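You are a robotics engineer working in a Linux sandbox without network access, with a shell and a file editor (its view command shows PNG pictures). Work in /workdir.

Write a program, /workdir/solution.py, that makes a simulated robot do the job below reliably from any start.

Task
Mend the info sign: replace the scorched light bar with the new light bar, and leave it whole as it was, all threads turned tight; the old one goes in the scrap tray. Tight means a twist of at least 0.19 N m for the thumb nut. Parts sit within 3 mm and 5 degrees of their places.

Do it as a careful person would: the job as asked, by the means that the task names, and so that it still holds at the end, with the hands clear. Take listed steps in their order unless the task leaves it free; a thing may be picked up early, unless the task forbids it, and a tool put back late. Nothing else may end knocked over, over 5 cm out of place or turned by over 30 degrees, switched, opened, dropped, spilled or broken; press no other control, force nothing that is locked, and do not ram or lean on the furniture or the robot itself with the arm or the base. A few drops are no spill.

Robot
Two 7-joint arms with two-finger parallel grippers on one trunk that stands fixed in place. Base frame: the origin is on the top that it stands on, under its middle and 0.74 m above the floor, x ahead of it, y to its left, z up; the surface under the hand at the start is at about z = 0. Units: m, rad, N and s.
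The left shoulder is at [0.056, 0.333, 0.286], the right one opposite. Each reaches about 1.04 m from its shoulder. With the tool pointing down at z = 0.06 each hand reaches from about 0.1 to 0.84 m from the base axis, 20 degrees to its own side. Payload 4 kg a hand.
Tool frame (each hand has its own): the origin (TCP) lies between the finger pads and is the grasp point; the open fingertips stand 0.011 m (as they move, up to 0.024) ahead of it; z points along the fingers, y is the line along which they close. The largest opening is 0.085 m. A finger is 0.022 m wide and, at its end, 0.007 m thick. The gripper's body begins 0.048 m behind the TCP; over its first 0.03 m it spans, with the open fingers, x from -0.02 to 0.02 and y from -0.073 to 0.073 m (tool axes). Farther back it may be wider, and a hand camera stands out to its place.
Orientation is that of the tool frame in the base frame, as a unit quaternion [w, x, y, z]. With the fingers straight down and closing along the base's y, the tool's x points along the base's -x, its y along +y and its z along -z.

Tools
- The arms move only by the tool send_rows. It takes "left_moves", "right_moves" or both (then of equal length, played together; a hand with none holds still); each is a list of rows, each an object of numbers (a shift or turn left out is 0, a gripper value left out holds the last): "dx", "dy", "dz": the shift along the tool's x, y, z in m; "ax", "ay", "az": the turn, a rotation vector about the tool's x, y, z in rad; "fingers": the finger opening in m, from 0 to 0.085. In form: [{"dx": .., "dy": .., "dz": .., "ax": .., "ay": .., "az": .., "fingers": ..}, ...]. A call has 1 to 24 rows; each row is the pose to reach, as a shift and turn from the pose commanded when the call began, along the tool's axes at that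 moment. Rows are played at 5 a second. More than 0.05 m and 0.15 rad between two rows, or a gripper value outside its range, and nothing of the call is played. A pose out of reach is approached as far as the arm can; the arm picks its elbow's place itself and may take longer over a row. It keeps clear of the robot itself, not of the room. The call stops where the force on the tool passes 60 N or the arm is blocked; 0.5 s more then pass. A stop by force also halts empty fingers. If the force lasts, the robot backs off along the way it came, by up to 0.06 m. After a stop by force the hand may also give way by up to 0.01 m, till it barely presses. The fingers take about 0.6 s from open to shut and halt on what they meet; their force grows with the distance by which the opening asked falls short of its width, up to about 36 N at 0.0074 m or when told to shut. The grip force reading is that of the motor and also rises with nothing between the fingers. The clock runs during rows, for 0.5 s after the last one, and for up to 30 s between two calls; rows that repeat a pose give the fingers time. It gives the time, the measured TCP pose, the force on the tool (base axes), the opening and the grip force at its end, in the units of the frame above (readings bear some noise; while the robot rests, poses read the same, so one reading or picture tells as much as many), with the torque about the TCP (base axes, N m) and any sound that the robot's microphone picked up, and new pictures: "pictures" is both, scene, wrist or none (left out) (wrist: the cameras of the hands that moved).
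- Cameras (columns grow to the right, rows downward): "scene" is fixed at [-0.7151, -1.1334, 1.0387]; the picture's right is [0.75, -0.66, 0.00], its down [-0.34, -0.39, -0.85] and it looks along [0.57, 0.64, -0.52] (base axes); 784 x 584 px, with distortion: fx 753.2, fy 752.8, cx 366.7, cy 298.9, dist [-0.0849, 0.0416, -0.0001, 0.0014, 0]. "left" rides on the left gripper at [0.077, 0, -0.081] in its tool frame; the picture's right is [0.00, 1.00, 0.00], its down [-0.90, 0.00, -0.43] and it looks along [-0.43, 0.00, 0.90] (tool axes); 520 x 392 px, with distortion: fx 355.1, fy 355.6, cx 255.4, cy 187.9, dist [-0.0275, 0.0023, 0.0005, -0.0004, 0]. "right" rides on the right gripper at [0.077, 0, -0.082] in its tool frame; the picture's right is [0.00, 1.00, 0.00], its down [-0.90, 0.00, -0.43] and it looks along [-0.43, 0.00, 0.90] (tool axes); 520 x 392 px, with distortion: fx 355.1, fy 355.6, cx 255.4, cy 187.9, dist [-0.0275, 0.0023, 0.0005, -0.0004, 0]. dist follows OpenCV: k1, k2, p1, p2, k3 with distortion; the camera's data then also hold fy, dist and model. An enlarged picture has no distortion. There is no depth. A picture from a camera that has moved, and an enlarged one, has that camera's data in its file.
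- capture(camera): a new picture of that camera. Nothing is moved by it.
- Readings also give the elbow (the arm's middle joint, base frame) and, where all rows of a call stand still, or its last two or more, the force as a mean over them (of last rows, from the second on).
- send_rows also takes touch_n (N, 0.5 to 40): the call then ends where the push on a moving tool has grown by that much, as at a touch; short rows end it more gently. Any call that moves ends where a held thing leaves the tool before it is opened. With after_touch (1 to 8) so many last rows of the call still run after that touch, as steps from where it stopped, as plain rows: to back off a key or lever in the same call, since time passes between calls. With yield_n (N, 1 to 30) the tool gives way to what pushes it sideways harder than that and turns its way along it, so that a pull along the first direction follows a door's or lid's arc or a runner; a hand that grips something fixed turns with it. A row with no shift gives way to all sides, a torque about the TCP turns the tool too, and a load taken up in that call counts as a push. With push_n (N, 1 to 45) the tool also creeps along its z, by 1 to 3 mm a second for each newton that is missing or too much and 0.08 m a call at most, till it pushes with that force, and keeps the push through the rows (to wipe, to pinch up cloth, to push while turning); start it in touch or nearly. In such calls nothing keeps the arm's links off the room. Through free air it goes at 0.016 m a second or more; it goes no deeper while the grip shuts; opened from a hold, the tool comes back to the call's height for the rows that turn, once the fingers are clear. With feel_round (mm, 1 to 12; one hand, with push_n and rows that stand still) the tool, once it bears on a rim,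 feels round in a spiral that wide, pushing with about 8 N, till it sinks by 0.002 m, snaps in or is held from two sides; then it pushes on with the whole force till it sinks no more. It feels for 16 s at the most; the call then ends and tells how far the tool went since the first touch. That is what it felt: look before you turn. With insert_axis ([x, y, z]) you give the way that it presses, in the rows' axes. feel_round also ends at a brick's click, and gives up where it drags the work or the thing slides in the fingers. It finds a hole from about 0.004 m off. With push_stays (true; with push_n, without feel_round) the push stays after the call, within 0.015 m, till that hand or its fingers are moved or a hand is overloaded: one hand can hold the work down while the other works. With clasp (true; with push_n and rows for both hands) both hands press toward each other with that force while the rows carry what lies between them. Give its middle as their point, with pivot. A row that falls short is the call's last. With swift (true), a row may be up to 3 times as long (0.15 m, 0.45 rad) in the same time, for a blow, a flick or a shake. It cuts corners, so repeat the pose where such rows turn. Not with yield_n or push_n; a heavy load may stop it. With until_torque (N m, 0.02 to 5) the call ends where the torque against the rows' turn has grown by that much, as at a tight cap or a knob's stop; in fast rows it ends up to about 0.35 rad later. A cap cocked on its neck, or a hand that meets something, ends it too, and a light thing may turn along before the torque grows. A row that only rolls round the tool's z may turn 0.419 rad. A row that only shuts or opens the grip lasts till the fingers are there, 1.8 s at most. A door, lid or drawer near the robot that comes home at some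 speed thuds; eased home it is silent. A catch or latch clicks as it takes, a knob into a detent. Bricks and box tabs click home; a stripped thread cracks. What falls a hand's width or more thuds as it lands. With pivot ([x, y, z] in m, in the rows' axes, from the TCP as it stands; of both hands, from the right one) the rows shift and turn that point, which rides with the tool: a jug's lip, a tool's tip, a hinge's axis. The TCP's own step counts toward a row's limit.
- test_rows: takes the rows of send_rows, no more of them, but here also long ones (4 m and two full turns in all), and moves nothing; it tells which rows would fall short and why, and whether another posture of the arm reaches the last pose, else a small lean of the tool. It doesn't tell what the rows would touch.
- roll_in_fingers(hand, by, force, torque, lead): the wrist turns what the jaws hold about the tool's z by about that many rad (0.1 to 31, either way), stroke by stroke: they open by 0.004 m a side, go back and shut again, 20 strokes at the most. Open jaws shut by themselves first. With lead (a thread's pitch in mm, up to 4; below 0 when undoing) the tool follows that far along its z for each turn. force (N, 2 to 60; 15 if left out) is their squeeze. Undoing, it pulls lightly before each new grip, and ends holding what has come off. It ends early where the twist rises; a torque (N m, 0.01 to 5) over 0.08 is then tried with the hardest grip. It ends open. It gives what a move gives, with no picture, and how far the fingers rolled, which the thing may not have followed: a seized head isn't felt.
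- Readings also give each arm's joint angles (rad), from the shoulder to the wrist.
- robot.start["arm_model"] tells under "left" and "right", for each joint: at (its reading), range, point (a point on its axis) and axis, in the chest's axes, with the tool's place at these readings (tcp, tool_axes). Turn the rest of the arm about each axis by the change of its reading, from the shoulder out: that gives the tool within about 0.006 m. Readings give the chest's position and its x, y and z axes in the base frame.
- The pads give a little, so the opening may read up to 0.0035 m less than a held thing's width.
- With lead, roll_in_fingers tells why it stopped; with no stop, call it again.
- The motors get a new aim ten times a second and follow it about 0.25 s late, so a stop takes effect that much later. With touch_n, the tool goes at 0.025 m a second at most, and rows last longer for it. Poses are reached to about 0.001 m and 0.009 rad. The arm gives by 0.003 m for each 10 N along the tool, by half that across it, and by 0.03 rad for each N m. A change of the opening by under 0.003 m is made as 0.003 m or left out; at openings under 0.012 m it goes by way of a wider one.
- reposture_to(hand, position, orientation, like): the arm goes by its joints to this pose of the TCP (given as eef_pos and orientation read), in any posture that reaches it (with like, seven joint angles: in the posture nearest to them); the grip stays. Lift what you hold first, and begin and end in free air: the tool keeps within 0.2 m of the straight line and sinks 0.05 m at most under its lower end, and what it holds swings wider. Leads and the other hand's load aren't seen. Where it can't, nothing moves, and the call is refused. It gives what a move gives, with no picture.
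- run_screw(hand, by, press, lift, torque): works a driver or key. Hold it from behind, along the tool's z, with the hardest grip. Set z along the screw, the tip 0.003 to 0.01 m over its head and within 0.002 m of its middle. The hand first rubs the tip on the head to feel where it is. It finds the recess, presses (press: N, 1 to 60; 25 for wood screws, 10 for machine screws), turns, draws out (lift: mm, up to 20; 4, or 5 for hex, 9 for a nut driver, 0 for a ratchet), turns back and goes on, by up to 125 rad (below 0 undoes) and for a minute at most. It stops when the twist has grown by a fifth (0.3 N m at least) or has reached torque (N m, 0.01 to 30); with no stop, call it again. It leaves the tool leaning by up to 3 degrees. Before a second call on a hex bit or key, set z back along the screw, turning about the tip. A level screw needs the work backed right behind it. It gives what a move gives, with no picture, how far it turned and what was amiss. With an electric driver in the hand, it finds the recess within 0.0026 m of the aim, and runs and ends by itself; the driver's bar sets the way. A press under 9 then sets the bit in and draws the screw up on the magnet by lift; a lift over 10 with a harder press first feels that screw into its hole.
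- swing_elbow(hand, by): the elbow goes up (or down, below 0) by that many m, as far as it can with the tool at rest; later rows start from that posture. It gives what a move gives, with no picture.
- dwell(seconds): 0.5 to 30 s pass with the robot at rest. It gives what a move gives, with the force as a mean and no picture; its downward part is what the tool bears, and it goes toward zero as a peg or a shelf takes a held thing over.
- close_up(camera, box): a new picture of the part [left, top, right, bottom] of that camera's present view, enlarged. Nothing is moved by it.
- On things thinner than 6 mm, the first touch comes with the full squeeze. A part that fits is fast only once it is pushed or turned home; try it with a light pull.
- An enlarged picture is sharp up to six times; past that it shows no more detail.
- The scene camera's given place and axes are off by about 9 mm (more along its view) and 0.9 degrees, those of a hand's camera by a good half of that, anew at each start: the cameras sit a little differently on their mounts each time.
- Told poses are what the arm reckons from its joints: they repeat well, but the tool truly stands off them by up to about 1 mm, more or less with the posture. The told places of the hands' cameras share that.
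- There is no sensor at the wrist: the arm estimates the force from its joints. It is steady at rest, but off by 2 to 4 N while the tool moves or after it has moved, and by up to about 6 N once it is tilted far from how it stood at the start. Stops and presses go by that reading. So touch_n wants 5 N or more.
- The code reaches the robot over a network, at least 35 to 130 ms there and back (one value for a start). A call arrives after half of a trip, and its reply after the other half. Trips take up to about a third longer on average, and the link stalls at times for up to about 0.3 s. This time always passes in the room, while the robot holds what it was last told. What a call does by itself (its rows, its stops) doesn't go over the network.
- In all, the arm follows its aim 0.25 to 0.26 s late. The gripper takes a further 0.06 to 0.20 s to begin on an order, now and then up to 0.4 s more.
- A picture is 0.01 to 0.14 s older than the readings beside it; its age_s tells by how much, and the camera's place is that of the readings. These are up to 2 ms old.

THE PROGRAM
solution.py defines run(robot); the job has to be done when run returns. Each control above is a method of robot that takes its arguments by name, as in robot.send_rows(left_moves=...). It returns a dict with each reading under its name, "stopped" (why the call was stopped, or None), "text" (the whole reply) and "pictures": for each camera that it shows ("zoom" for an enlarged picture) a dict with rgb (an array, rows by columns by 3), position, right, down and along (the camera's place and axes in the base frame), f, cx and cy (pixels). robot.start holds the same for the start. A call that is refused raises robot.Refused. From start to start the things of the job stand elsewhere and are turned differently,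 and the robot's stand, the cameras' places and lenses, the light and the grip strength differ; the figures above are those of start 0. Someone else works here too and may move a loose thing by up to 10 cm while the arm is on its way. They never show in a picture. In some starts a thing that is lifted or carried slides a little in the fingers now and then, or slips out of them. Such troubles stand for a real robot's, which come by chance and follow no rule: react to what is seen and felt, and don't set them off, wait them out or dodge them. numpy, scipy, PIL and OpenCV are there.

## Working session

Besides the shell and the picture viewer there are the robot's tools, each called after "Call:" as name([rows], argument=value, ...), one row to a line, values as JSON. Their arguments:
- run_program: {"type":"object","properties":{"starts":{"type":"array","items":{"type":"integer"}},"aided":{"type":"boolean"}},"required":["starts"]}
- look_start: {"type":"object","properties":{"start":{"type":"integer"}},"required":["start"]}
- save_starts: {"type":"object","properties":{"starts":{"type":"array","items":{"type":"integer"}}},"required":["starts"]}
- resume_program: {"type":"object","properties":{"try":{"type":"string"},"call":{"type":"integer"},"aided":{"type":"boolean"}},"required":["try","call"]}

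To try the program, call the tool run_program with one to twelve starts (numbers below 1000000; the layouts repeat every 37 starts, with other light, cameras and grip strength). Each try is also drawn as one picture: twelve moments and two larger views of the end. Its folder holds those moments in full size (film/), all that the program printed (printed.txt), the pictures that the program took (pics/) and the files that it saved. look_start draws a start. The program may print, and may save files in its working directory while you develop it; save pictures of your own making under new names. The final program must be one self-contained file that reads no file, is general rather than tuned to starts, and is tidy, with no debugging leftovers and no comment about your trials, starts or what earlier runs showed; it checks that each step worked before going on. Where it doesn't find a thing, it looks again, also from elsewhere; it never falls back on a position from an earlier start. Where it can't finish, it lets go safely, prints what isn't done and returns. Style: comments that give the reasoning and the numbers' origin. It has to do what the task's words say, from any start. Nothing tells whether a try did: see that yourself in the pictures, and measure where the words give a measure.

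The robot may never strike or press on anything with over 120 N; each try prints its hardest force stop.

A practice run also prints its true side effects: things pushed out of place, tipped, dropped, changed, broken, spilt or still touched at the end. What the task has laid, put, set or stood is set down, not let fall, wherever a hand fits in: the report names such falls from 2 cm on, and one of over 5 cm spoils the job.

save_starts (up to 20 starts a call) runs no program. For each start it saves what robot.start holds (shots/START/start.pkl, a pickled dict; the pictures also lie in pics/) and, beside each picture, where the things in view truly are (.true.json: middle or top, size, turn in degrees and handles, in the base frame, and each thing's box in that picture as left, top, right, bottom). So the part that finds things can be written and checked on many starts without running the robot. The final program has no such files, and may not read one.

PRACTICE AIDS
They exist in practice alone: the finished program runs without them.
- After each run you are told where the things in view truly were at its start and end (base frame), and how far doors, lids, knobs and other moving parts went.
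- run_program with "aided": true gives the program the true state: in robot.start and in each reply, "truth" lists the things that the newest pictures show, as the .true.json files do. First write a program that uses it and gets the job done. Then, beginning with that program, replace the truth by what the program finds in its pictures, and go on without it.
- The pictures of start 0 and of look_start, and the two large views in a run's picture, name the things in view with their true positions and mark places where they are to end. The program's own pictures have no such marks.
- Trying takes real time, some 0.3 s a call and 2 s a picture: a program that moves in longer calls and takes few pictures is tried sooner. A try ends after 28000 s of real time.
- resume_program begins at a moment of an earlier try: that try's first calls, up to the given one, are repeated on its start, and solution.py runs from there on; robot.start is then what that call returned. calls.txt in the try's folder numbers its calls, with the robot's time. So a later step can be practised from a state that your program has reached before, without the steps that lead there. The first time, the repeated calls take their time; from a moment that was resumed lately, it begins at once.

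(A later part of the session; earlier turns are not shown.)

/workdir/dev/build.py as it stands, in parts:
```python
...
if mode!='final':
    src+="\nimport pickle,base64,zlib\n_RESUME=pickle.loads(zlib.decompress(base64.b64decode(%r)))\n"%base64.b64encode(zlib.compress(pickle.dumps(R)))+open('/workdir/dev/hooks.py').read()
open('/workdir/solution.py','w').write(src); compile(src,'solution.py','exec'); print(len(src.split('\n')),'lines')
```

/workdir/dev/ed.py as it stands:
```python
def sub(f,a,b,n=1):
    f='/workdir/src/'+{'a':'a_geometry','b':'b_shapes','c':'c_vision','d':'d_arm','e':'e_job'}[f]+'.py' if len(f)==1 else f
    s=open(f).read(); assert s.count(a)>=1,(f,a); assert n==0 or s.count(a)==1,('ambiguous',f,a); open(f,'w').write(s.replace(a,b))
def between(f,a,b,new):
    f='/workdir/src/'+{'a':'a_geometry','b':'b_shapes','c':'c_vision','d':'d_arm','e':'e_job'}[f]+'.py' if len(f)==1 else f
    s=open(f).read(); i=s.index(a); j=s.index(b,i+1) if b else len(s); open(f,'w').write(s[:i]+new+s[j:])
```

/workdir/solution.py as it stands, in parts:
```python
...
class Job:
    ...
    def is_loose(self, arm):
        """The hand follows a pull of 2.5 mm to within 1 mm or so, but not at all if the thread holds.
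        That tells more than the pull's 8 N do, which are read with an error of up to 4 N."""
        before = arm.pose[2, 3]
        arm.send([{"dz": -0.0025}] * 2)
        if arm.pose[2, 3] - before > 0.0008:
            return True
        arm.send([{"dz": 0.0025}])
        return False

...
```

```bash
cd /workdir; n=$(grep -n "TROUBLE the fingers didn't" runs/077_start285/log.txt | head -1 | cut -d: -f1); sed -n "$((n-18)),$((n+22))p" runs/077_start285/log.txt | cut -c1-230
```

```text
 195  543.9 recognise_nut (282.0 -250.4 -0.3 | 0.00 -0.00 0.00) tilt 0 z-axis [-0. -0.  1.] s1.00 n110 TRUE [ 282. -250.] z0 y164.0 t0
 195  543.9 == unscrew thumb nut
 195  543.9 == take_out thumb nut
 195  543.9 #### step 4 cpu 16
 195  543.9 == screw_on thumb nut
 195  543.9 == plan_strokes thumb nut
 195  543.9    plan_strokes = left 0.0527 4.0527
 195  543.9 == start_thread left thumb nut  
 195  543.9 == choose thumb nut    
 195  543.9    choose = 0.1405 left (-0.0 -0.0 33.5 | 0.00 -0.00 45.00) (349.2 -171.3 44.3 | -0.13 0.15 16.23)
 195  543.9 == close_in left thumb nut 
 196  548.4     L repo   -> (281.6 -249.8 132.7 | -0.17 0.19 44.92) F [ 1.2 -1.4 -2.6] Tz 0.1 w 0.0852 q [ 1.2   0.88 -0.01  1.05  0.    1.21  1.15]  
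 197  548.4 measure thumb nut (281.8 -248.9 -0.0 | 0.00 -0.00 0.00) d [-0.13  1.44 -0.02  0.   -0.    0.  ] s1.00 n55 fits 1 TRUE [ 282. -250.] z0 y164.0 t0
 198  549.6     L send 2x{'dx': -0.001, 'dy': 0.0006, 'dz': 0.0642, 'ax': -0.0029, 'ay': -0.0034, 'az': -0.0014}  -> (282.6 -250.0 69.9 | 0.12 -0.30 44.82) F [-0.2 -0.5 -1.5] Tz 0.18 w 0.0852 q [ 1.2   0.96 -0.01  1.1   0.02  1.09
 199  549.6 measure thumb nut (281.9 -248.6 -0.1 | 0.00 -0.00 0.00) d [ 0.05  0.29 -0.05  0.   -0.    0.  ] s1.00 n55 fits 1 TRUE [ 282. -250.] z0 y164.0 t0
 200  551.1     L send 1x{'fingers': 0.037}  -> (281.9 -249.1 68.8 | 0.12 -0.30 45.18) F [ 1.4 -2.6 -1.8] Tz 0.21 w 0.0367 q [ 1.2   0.96 -0.01  1.1   0.01  1.08  1.14]  
 201  553.2     L send 1x{'dx': -0.0001, 'dy': 0.0003, 'dz': 0.0354, 'ax': 0.0022, 'ay': 0.0052, 'az': 0.0031} {'touch_n': 8} -> (282.1 -249.2 34.0 | 0.19 0.17 44.67) F [ 1.2 -1.3 -1.9] Tz 0.09 w 0.0367 q [ 1.19  1.   -0.02  1.13 
 202  554.4     L send 1x{'fingers': 0.0}  -> (282.3 -248.9 33.5 | 0.34 0.23 44.67) F [ 1.2 -1.2 -1.9] Tz 0.1 w 0.0 q [ 1.19  1.   -0.02  1.13  0.02  1.01  1.15]  
 202  554.4 TROUBLE the fingers didn't close on the thumb nut
 203  555.4     L send 1x{'fingers': 0.008}  -> (282.3 -248.9 33.5 | 0.19 0.17 44.67) F [ 1.3 -1.2 -1.8] Tz 0.1 w 0.008 q [ 1.19  1.   -0.02  1.13  0.02  1.01  1.15]  
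 204  556.5     L send 2x{'dx': 0.0002, 'dy': 0.0003, 'dz': -0.0755}  -> (282.0 -248.7 108.9 | 0.19 0.17 44.67) F [ 0.6  0.3 -2.3] Tz 0.11 w 0.008 q [ 1.18  0.91 -0.04  1.07  0.02  1.16  1.15]  
 205  557.9     L send 1x{'fingers': 0.085}  -> (281.7 -248.9 109.3 | 0.19 0.17 44.67) F [ 1.2  0.3 -0.9] Tz 0.11 w 0.0852 q [ 1.19  0.91 -0.04  1.07  0.03  1.16  1.15]  
 205  557.9 == find thumb nut
 205  557.9 == find_sign
 206  560.1     L repo   -> (308.5 -120.1 359.9 | -0.22 0.07 34.69) F [ 0.5 -1.8 -1.3] Tz 0.22 w 0.0852 q [ 1.07  0.49  0.01  1.04 -0.01  1.61  1.48]  
 208  563.9     L repo   -> (481.3 342.3 416.0 | -0.08 0.09 97.29) F [ 1.1 -0.7 -2. ] Tz 0.1 w 0.0852 q [-0.02  0.26  0.02  1.21 -0.01  1.67  1.48]  
 209  567.4     L repo   -> (199.6 620.0 450.1 | -0.23 -0.04 159.49) F [ 2.4 -1.7 -0.9] Tz 0.2 w 0.0852 q [-0.96  0.02  0.17  1.38 -0.    1.74  1.49]  
 210  570.2     R repo   -> (425.7 -472.0 410.4 | 0.18 0.14 104.63) F [-0.2 -2.6 -1.7] Tz -0.07 w 0.0852 q [-0.34  0.19  0.04  1.32 -0.    1.64 -0.94]  
 211  573.0     R repo   -> (486.3 -160.2 359.9 | 0.31 -0.08 119.84) F [ 0.6 -1.8 -3.5] Tz 0.03 w 0.0852 q [ 0.38  0.35 -0.    1.25  0.    1.54 -1.43]  
 213  580.2     R repo   -> (408.9 89.4 360.3 | 0.08 -0.08 -85.70) F [ 1.  -1.4 -2.2] Tz -0.15 w 0.0852 q [ 0.86  0.59 -0.04  0.87  0.02  1.68  0.76]  
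 214  580.2 measure sign (419.6 -44.7 -0.2 | -0.22 0.07 -118.72) d [-0.02  0.72 -0.2  -0.22  0.07  0.05] s0.88 n1447 fits 1 TRUE [419. -45.] z0 y-119.0 t0
 215  583.9     R repo   -> (170.6 -173.5 360.0 | 0.00 -0.00 -34.44) F [ 2.4 -2.2 -2. ] Tz 0.02 w 0.0852 q [ 0.95 -0.29  0.    1.93  0.    1.51  1.59]  
 217  591.0     R repo   -> (403.0 -306.8 359.4 | 0.16 -0.20 154.46) F [-0.5 -0.5 -2.8] Tz -0.11 w 0.0852 q [ 0.12  0.08  0.06  1.61 -0.01  1.46 -0.5 ]  
 219  593.6     R repo   -> (402.7 -190.3 360.1 | 0.34 -0.08 -154.35) F [ 2.3 -1.8 -3.3] Tz -0.03 w 0.0852 q [ 0.36  0.14 -0.03  1.54  0.01  1.47  0.06]  
 220  593.6 == identify thumb nut   
 220  593.6 guesses (302.4 -194.2 0.7 | 0.00 -0.00 0.00) s0.90 n165 (319.7 -191.9 41.5 | -0.00 0.00 0.00) s0.38 n165 (467.6 -102.8 34.3 | -0.00 -0.00 0.00) s0.49 n45 (318.1 -207.4 38.1 | 0.00 0.00 0.00) s0.35 n165
 221  601.2     R repo   -> (255.0 -161.4 200.0 | -0.04 -0.25 -34.44) F [-0.2 -2.3 -2.6] Tz -0.02 w 0.0852 q [ 0.49  0.04 -0.23  2.21  0.02  0.89  1.81]  
 223  607.2     R repo   -> (349.7 -162.1 200.4 | -0.14 -0.08 -145.56) F [ 0.7 -1.1 -2.1] Tz -0.08 w 0.0852 q [ 0.52  0.2   0.01  2.01 -0.01  0.93  0.09]  
 225  609.2     R repo   -> (357.3 -189.8 100.8 | -0.16 -19.66 -173.83) F [ 0.2 -2.9 -2.2] Tz -0.04 w 0.0852 q [ 0.36  0.59  0.    1.88 -0.1   1.02 -0.18]  
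 227  612.0     R repo   -> (407.9 -453.7 271.0 | -1.08 -10.08 147.21) F [ 0.9 -1.4 -3.7] Tz -0.21 w 0.0852 q [-0.37  0.3   0.02  1.63 -0.06  1.38 -0.16]  
 228  614.8     R repo   -> (200.1 -619.8 450.3 | -0.09 -0.07 105.53) F [ 0.8  0.7 -5.3] Tz -0.02 w 0.0852 q [-1.03  0.03  0.1   1.37 -0.01  1.74 -0.17]  
```

```bash
cd /workdir; python - <<'EOF'
import sys; sys.path.insert(0,'/workdir/dev')
from ed import *
sub('e','''        """The hand follows a pull of 2.5 mm to within 1 mm or so, but not at all if the thread holds.
        That tells more than the pull's 8 N do, which are read with an error of up to 4 N."""''','''        """The hand follows a pull of 2.5 mm by 1 mm or more, but by 0.1 mm at most if the thread
        holds. That tells more than the pull's 8 N do, which are read with an error of up to 4 N."""''')
sub('e','before > 0.0008','before > 0.0005')
EOF
python dev/build.py final; awk 'length>118' solution.py
```

```text
2037 lines
```

Call:
run_program(starts=[292,293,294,295,296,297,298,299,300,301,302,303])

```text
start 292: the program ran to its end; ended at 956 s after 449 calls; force stops 0; side effects: none; picture: runs/078_start292/film.png
truly, at the start (base frame, m): sign housing middle [0.396, 0.185, 0.027], turned -58.0 degrees; new light bar middle [0.172, -0.252, 0.008], turned -96.0 degrees; sign face middle [0.396, 0.185, 0.047], turned -58.0 degrees; sign frame middle [0.396, 0.185, 0.047], turned -58.0 degrees; thumb nut middle [0.32, 0.308, 0.053], turned -58.0 degrees; thumb nut middle [0.473, 0.062, 0.053], turned -58.0 degrees; scrap top [0.455, -0.167, 0.004], turned 115.0 degrees; scrap tray middle [0.455, -0.167, 0.014], turned 115.0 degrees; repair leaflet middle [0.705, 0.106, 0.133], turned -98.0 degrees
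truly, at the end (base frame, m): sign housing middle [0.396, 0.184, 0.027], turned -58.0 degrees; sign face middle [0.396, 0.184, 0.047], turned -58.0 degrees; sign frame middle [0.397, 0.183, 0.047], turned -58.0 degrees; thumb nut middle [0.473, 0.061, 0.053], turned 106.0 degrees; scorched light bar middle [0.456, -0.167, 0.012], turned -65.0 degrees; scrap top [0.455, -0.167, 0.004], turned 115.0 degrees
A thumb nut is tight: it bore 0.57 N m.
A thumb nut is tight: it bore 0.70 N m.
The sign is mended.

start 293: the program ran to its end; ended at 980 s after 464 calls; force stops 0; side effects: none; picture: runs/078_start293/film.png
truly, at the start (base frame, m): sign housing middle [0.306, 0.13, 0.027], turned -154.0 degrees; new light bar middle [0.155, -0.21, 0.008], turned 88.0 degrees; sign face middle [0.306, 0.13, 0.047], turned -154.0 degrees; sign frame middle [0.306, 0.13, 0.047], turned -154.0 degrees; thumb nut middle [0.437, 0.193, 0.053], turned -154.0 degrees; thumb nut middle [0.176, 0.066, 0.053], turned -154.0 degrees; scrap top [0.399, -0.252, 0.004], turned -69.0 degrees; scrap tray middle [0.399, -0.252, 0.014], turned -69.0 degrees; repair leaflet middle [0.7, 0.093, 0.133], turned -100.0 degrees
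truly, at the end (base frame, m): sign housing middle [0.304, 0.13, 0.027], turned -154.0 degrees; sign face middle [0.304, 0.13, 0.047], turned -154.0 degrees; sign frame middle [0.304, 0.129, 0.047], turned -154.0 degrees; thumb nut middle [0.434, 0.194, 0.053], turned -62.0 degrees; thumb nut middle [0.174, 0.066, 0.053], turned 42.0 degrees; scorched light bar middle [0.4, -0.252, 0.012], turned 111.0 degrees; scrap top [0.399, -0.252, 0.004], turned -69.0 degrees
A thumb nut is tight: it bore 0.60 N m.
A thumb nut is tight: it bore 0.56 N m.
The sign is mended.

start 294: the program ran to its end; ended at 1086 s after 538 calls; force stops 0; side effects: none; picture: runs/078_start294/film.png
truly, at the start (base frame, m): sign housing middle [0.264, 0.072, 0.027], turned -39.0 degrees; new light bar middle [0.234, -0.272, 0.008], turned -86.0 degrees; sign face middle [0.264, 0.072, 0.047], turned -39.0 degrees; sign frame middle [0.264, 0.072, 0.047], turned -39.0 degrees; thumb nut middle [0.15, 0.162, 0.053], turned -39.0 degrees; thumb nut middle [0.377, -0.019, 0.053], turned -39.0 degrees; scrap top [0.413, -0.336, 0.004], turned 49.0 degrees; scrap tray middle [0.413, -0.336, 0.014], turned 49.0 degrees; repair leaflet middle [0.661, 0.095, 0.133], turned -84.0 degrees
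truly, at the end (base frame, m): sign housing middle [0.262, 0.072, 0.027], turned -39.0 degrees; sign face middle [0.262, 0.071, 0.047], turned -39.0 degrees; sign frame middle [0.263, 0.071, 0.047], turned -39.0 degrees; thumb nut middle [0.15, 0.164, 0.053], turned 9.0 degrees; thumb nut middle [0.375, -0.019, 0.053], turned 90.0 degrees; scorched light bar middle [0.414, -0.335, 0.012], turned -132.0 degrees; scrap top [0.413, -0.336, 0.004], turned 49.0 degrees
A thumb nut is tight: it bore 0.51 N m.
Setback: the thumb nut slipped out of the fingers.
A thumb nut is tight: it bore 0.66 N m.
The sign is mended.

start 295: the program ran to its end; ended at 1032 s after 488 calls; force stops 0; side effects: none; picture: runs/078_start295/film.png
truly, at the start (base frame, m): sign housing middle [0.31, 0.27, 0.027], turned -121.0 degrees; new light bar middle [0.204, -0.228, 0.008], turned 177.0 degrees; sign face middle [0.31, 0.27, 0.047], turned -121.0 degrees; sign frame middle [0.31, 0.27, 0.047], turned -121.0 degrees; thumb nut middle [0.385, 0.394, 0.053], turned -121.0 degrees; thumb nut middle [0.235, 0.146, 0.053], turned -121.0 degrees; scrap top [0.359, -0.067, 0.004], turned -36.0 degrees; scrap tray middle [0.359, -0.067, 0.014], turned -36.0 degrees; repair leaflet middle [0.706, 0.112, 0.133], turned -88.0 degrees
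truly, at the end (base frame, m): sign housing middle [0.309, 0.268, 0.027], turned -121.0 degrees; sign face middle [0.309, 0.268, 0.047], turned -121.0 degrees; sign frame middle [0.309, 0.268, 0.047], turned -121.0 degrees; thumb nut middle [0.384, 0.392, 0.053], turned -82.0 degrees; thumb nut middle [0.233, 0.144, 0.053], turned 10.0 degrees; scorched light bar middle [0.361, -0.067, 0.012], turned 144.0 degrees; scrap top [0.359, -0.067, 0.004], turned -36.0 degrees
Setback: the frame isn't where it was.
A thumb nut is tight: it bore 0.54 N m.
A thumb nut is tight: it bore 0.50 N m.
The sign is mended.

start 296: the program ran to its end; ended at 972 s after 478 calls; force stops 0; side effects: none; picture: runs/078_start296/film.png
truly, at the start (base frame, m): sign housing middle [0.325, 0.187, 0.027], turned -32.0 degrees; new light bar middle [0.279, -0.077, 0.008], turned -74.0 degrees; sign face middle [0.325, 0.187, 0.047], turned -32.0 degrees; sign frame middle [0.325, 0.187, 0.047], turned -32.0 degrees; thumb nut middle [0.202, 0.265, 0.053], turned -32.0 degrees; thumb nut middle [0.447, 0.109, 0.053], turned -32.0 degrees; scrap top [0.348, -0.393, 0.004], turned 7.0 degrees; repair leaflet middle [0.66, -0.216, 0.133], turned -104.0 degrees; scrap tray middle [0.348, -0.393, 0.014], turned 7.0 degrees
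truly, at the end (base frame, m): sign housing middle [0.323, 0.185, 0.027], turned -33.0 degrees; sign face middle [0.323, 0.185, 0.047], turned -32.0 degrees; sign frame middle [0.324, 0.185, 0.047], turned -32.0 degrees; thumb nut middle [0.201, 0.263, 0.053], turned 31.0 degrees; thumb nut middle [0.446, 0.107, 0.053], turned 96.0 degrees; scorched light bar middle [0.348, -0.393, 0.012], turned -172.0 degrees; scrap top [0.348, -0.393, 0.004], turned 7.0 degrees
A thumb nut is tight: it bore 0.52 N m.
A thumb nut is tight: it bore 0.68 N m.
The sign is mended.

start 297: the program ran to its end; ended at 1035 s after 467 calls; force stops 0; side effects: none; picture: runs/078_start297/film.png
truly, at the start (base frame, m): sign housing middle [0.369, 0.125, 0.027], turned -85.0 degrees; new light bar middle [0.122, -0.199, 0.008], turned 11.0 degrees; sign face middle [0.369, 0.125, 0.047], turned -85.0 degrees; sign frame middle [0.369, 0.125, 0.047], turned -85.0 degrees; thumb nut middle [0.355, 0.269, 0.053], turned -85.0 degrees; thumb nut middle [0.382, -0.019, 0.053], turned -85.0 degrees; scrap top [0.407, -0.222, 0.004], turned 108.0 degrees; repair leaflet middle [0.674, 0.01, 0.133], turned -76.0 degrees; scrap tray middle [0.407, -0.222, 0.014], turned 108.0 degrees
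truly, at the end (base frame, m): sign housing middle [0.369, 0.125, 0.027], turned -85.0 degrees; sign face middle [0.369, 0.125, 0.047], turned -85.0 degrees; sign frame middle [0.369, 0.124, 0.047], turned -85.0 degrees; thumb nut middle [0.356, 0.269, 0.053], turned 115.0 degrees; thumb nut middle [0.383, -0.019, 0.053], turned 94.0 degrees; scorched light bar middle [0.407, -0.222, 0.012], turned -72.0 degrees; scrap top [0.407, -0.222, 0.004], turned 108.0 degrees
A thumb nut is tight: it bore 0.54 N m.
A thumb nut is tight: it bore 0.56 N m.
The sign is mended.

start 298: the program ran to its end; ended at 1005 s after 460 calls; force stops 0; side effects: none; picture: runs/078_start298/film.png
truly, at the start (base frame, m): sign housing middle [0.34, 0.006, 0.027], turned -83.0 degrees; new light bar middle [0.095, -0.218, 0.008], turned 13.0 degrees; sign face middle [0.34, 0.006, 0.047], turned -83.0 degrees; sign frame middle [0.34, 0.006, 0.047], turned -83.0 degrees; thumb nut middle [0.322, 0.15, 0.053], turned -83.0 degrees; thumb nut middle [0.357, -0.138, 0.053], turned -83.0 degrees; scrap top [0.253, -0.471, 0.004], turned 15.0 degrees; repair leaflet middle [0.607, -0.051, 0.133], turned -84.0 degrees; scrap tray middle [0.253, -0.471, 0.014], turned 15.0 degrees
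truly, at the end (base frame, m): sign housing middle [0.339, 0.005, 0.027], turned -83.0 degrees; sign face middle [0.339, 0.004, 0.047], turned -83.0 degrees; sign frame middle [0.34, 0.005, 0.047], turned -83.0 degrees; thumb nut middle [0.322, 0.149, 0.053], turned 65.0 degrees; thumb nut middle [0.356, -0.139, 0.053], turned -8.0 degrees; scorched light bar middle [0.255, -0.472, 0.012], turned -165.0 degrees; scrap top [0.253, -0.471, 0.004], turned 15.0 degrees
A thumb nut is tight: it bore 0.56 N m.
A thumb nut is tight: it bore 0.55 N m.
The sign is mended.

start 299: the program ran to its end; ended at 944 s after 453 calls; force stops 0; side effects: none; picture: runs/078_start299/film.png
truly, at the start (base frame, m): sign housing middle [0.337, 0.112, 0.027], turned -97.0 degrees; new light bar middle [0.171, -0.212, 0.008], turned -157.0 degrees; sign face middle [0.337, 0.112, 0.047], turned -97.0 degrees; sign frame middle [0.337, 0.112, 0.047], turned -97.0 degrees; thumb nut middle [0.353, 0.257, 0.053], turned -97.0 degrees; thumb nut middle [0.32, -0.032, 0.053], turned -97.0 degrees; scrap top [0.425, -0.32, 0.004], turned -114.0 degrees; scrap tray middle [0.425, -0.32, 0.014], turned -114.0 degrees; repair leaflet middle [0.713, 0.101, 0.133], turned -85.0 degrees
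truly, at the end (base frame, m): sign housing middle [0.336, 0.113, 0.027], turned -97.0 degrees; sign face middle [0.336, 0.113, 0.047], turned -97.0 degrees; sign frame middle [0.337, 0.113, 0.047], turned -97.0 degrees; thumb nut middle [0.353, 0.257, 0.053], turned 24.0 degrees; thumb nut middle [0.319, -0.031, 0.053], turned -99.0 degrees; scorched light bar middle [0.427, -0.319, 0.012], turned -114.0 degrees; scrap top [0.425, -0.32, 0.004], turned -114.0 degrees
A thumb nut is tight: it bore 0.56 N m.
A thumb nut is tight: it bore 0.68 N m.
The sign is mended.

start 300: the program ran to its end; ended at 1063 s after 506 calls; force stops 0; side effects: none; picture: runs/078_start300/film.png
truly, at the start (base frame, m): sign housing middle [0.271, -0.049, 0.027], turned -111.0 degrees; new light bar middle [0.167, -0.421, 0.008], turned 78.0 degrees; sign face middle [0.271, -0.049, 0.047], turned -111.0 degrees; sign frame middle [0.271, -0.049, 0.047], turned -111.0 degrees; thumb nut middle [0.324, 0.086, 0.053], turned -111.0 degrees; thumb nut middle [0.218, -0.184, 0.053], turned -111.0 degrees; scrap top [0.384, -0.42, 0.004], turned -128.0 degrees; repair leaflet middle [0.667, -0.158, 0.133], turned -74.0 degrees; scrap tray middle [0.384, -0.42, 0.014], turned -128.0 degrees
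truly, at the end (base frame, m): sign housing middle [0.27, -0.047, 0.027], turned -112.0 degrees; sign face middle [0.27, -0.046, 0.047], turned -112.0 degrees; sign frame middle [0.27, -0.048, 0.047], turned -112.0 degrees; thumb nut middle [0.324, 0.088, 0.053], turned -174.0 degrees; thumb nut middle [0.217, -0.182, 0.053], turned 74.0 degrees; scorched light bar middle [0.383, -0.42, 0.012], turned -128.0 degrees; scrap top [0.384, -0.42, 0.004], turned -128.0 degrees
Setback: the thumb nut slipped out of the fingers.
A thumb nut is tight: it bore 0.43 N m.
A thumb nut is tight: it bore 0.47 N m.
The sign is mended.

start 301: the program ran to its end; ended at 1008 s after 495 calls; force stops 0; side effects: none; picture: runs/078_start301/film.png
truly, at the start (base frame, m): sign housing middle [0.305, 0.221, 0.027], turned -34.0 degrees; new light bar middle [0.113, -0.143, 0.008], turned 148.0 degrees; sign face middle [0.305, 0.221, 0.047], turned -34.0 degrees; sign frame middle [0.305, 0.221, 0.047], turned -34.0 degrees; thumb nut middle [0.185, 0.303, 0.053], turned -34.0 degrees; thumb nut middle [0.425, 0.14, 0.053], turned -34.0 degrees; scrap top [0.394, -0.181, 0.004], turned -172.0 degrees; repair leaflet middle [0.684, 0.028, 0.133], turned -101.0 degrees; scrap tray middle [0.394, -0.181, 0.014], turned -172.0 degrees
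truly, at the end (base frame, m): sign housing middle [0.306, 0.221, 0.027], turned -35.0 degrees; sign face middle [0.305, 0.221, 0.047], turned -35.0 degrees; sign frame middle [0.307, 0.221, 0.047], turned -35.0 degrees; thumb nut middle [0.187, 0.304, 0.053], turned 49.0 degrees; thumb nut middle [0.425, 0.138, 0.053], turned 113.0 degrees; scorched light bar middle [0.395, -0.181, 0.012], turned 8.0 degrees; scrap top [0.394, -0.181, 0.004], turned -172.0 degrees
A thumb nut is tight: it bore 0.51 N m.
A thumb nut is tight: it bore 0.64 N m.
The sign is mended.

start 302: the program ran to its end; ended at 1119 s after 522 calls; force stops 0; side effects: none; picture: runs/078_start302/film.png
truly, at the start (base frame, m): sign housing middle [0.245, -0.045, 0.027], turned -27.0 degrees; new light bar middle [0.333, -0.324, 0.008], turned 9.0 degrees; sign face middle [0.245, -0.045, 0.047], turned -27.0 degrees; sign frame middle [0.245, -0.045, 0.047], turned -27.0 degrees; thumb nut middle [0.116, 0.02, 0.053], turned -27.0 degrees; thumb nut middle [0.375, -0.11, 0.053], turned -27.0 degrees; scrap tray middle [0.232, -0.548, 0.014], turned -13.0 degrees; repair leaflet middle [0.569, -0.245, 0.133], turned -89.0 degrees
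truly, at the end (base frame, m): sign housing middle [0.246, -0.043, 0.027], turned -26.0 degrees; sign face middle [0.245, -0.044, 0.047], turned -26.0 degrees; sign frame middle [0.245, -0.044, 0.047], turned -26.0 degrees; thumb nut middle [0.115, 0.02, 0.053], turned -129.0 degrees; thumb nut middle [0.376, -0.107, 0.053], turned 84.0 degrees; scorched light bar middle [0.232, -0.547, 0.012], turned -13.0 degrees; scrap top [0.232, -0.548, 0.004], turned -13.0 degrees; scrap tray middle [0.232, -0.548, 0.014], turned -13.0 degrees
A thumb nut is tight: it bore 0.49 N m.
Setback: the thumb nut isn't where it was.
A thumb nut is tight: it bore 0.49 N m.
The sign is mended.

start 303: the program ran to its end; ended at 1004 s after 459 calls; force stops 0; side effects: none; picture: runs/078_start303/film.png
truly, at the start (base frame, m): sign housing middle [0.301, 0.12, 0.027], turned -109.0 degrees; new light bar middle [0.113, -0.133, 0.008], turned 22.0 degrees; sign face middle [0.301, 0.12, 0.047], turned -109.0 degrees; sign frame middle [0.301, 0.12, 0.047], turned -109.0 degrees; thumb nut middle [0.347, 0.258, 0.053], turned -109.0 degrees; thumb nut middle [0.254, -0.017, 0.053], turned -109.0 degrees; scrap top [0.363, -0.222, 0.004], turned -23.0 degrees; repair leaflet middle [0.663, -0.121, 0.133], turned -92.0 degrees; scrap tray middle [0.363, -0.222, 0.014], turned -23.0 degrees
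truly, at the end (base frame, m): sign housing middle [0.302, 0.122, 0.027], turned -109.0 degrees; sign face middle [0.302, 0.122, 0.047], turned -109.0 degrees; sign frame middle [0.303, 0.122, 0.047], turned -109.0 degrees; thumb nut middle [0.256, -0.015, 0.053], turned -115.0 degrees; scorched light bar middle [0.364, -0.221, 0.012], turned 157.0 degrees; scrap top [0.363, -0.222, 0.004], turned -23.0 degrees
A thumb nut is tight: it bore 0.58 N m.
A thumb nut is tight: it bore 0.43 N m.
The sign is mended.
```

```bash
cd /workdir; cp solution.py dev/final_078.py; rm -rf src_078; cp -r src src_078; python dev/inside.py '078_*'; cp dev/m.jpg dev/m2.jpg; python dev/ends.py '078_*'
```

```text
(no output)
```

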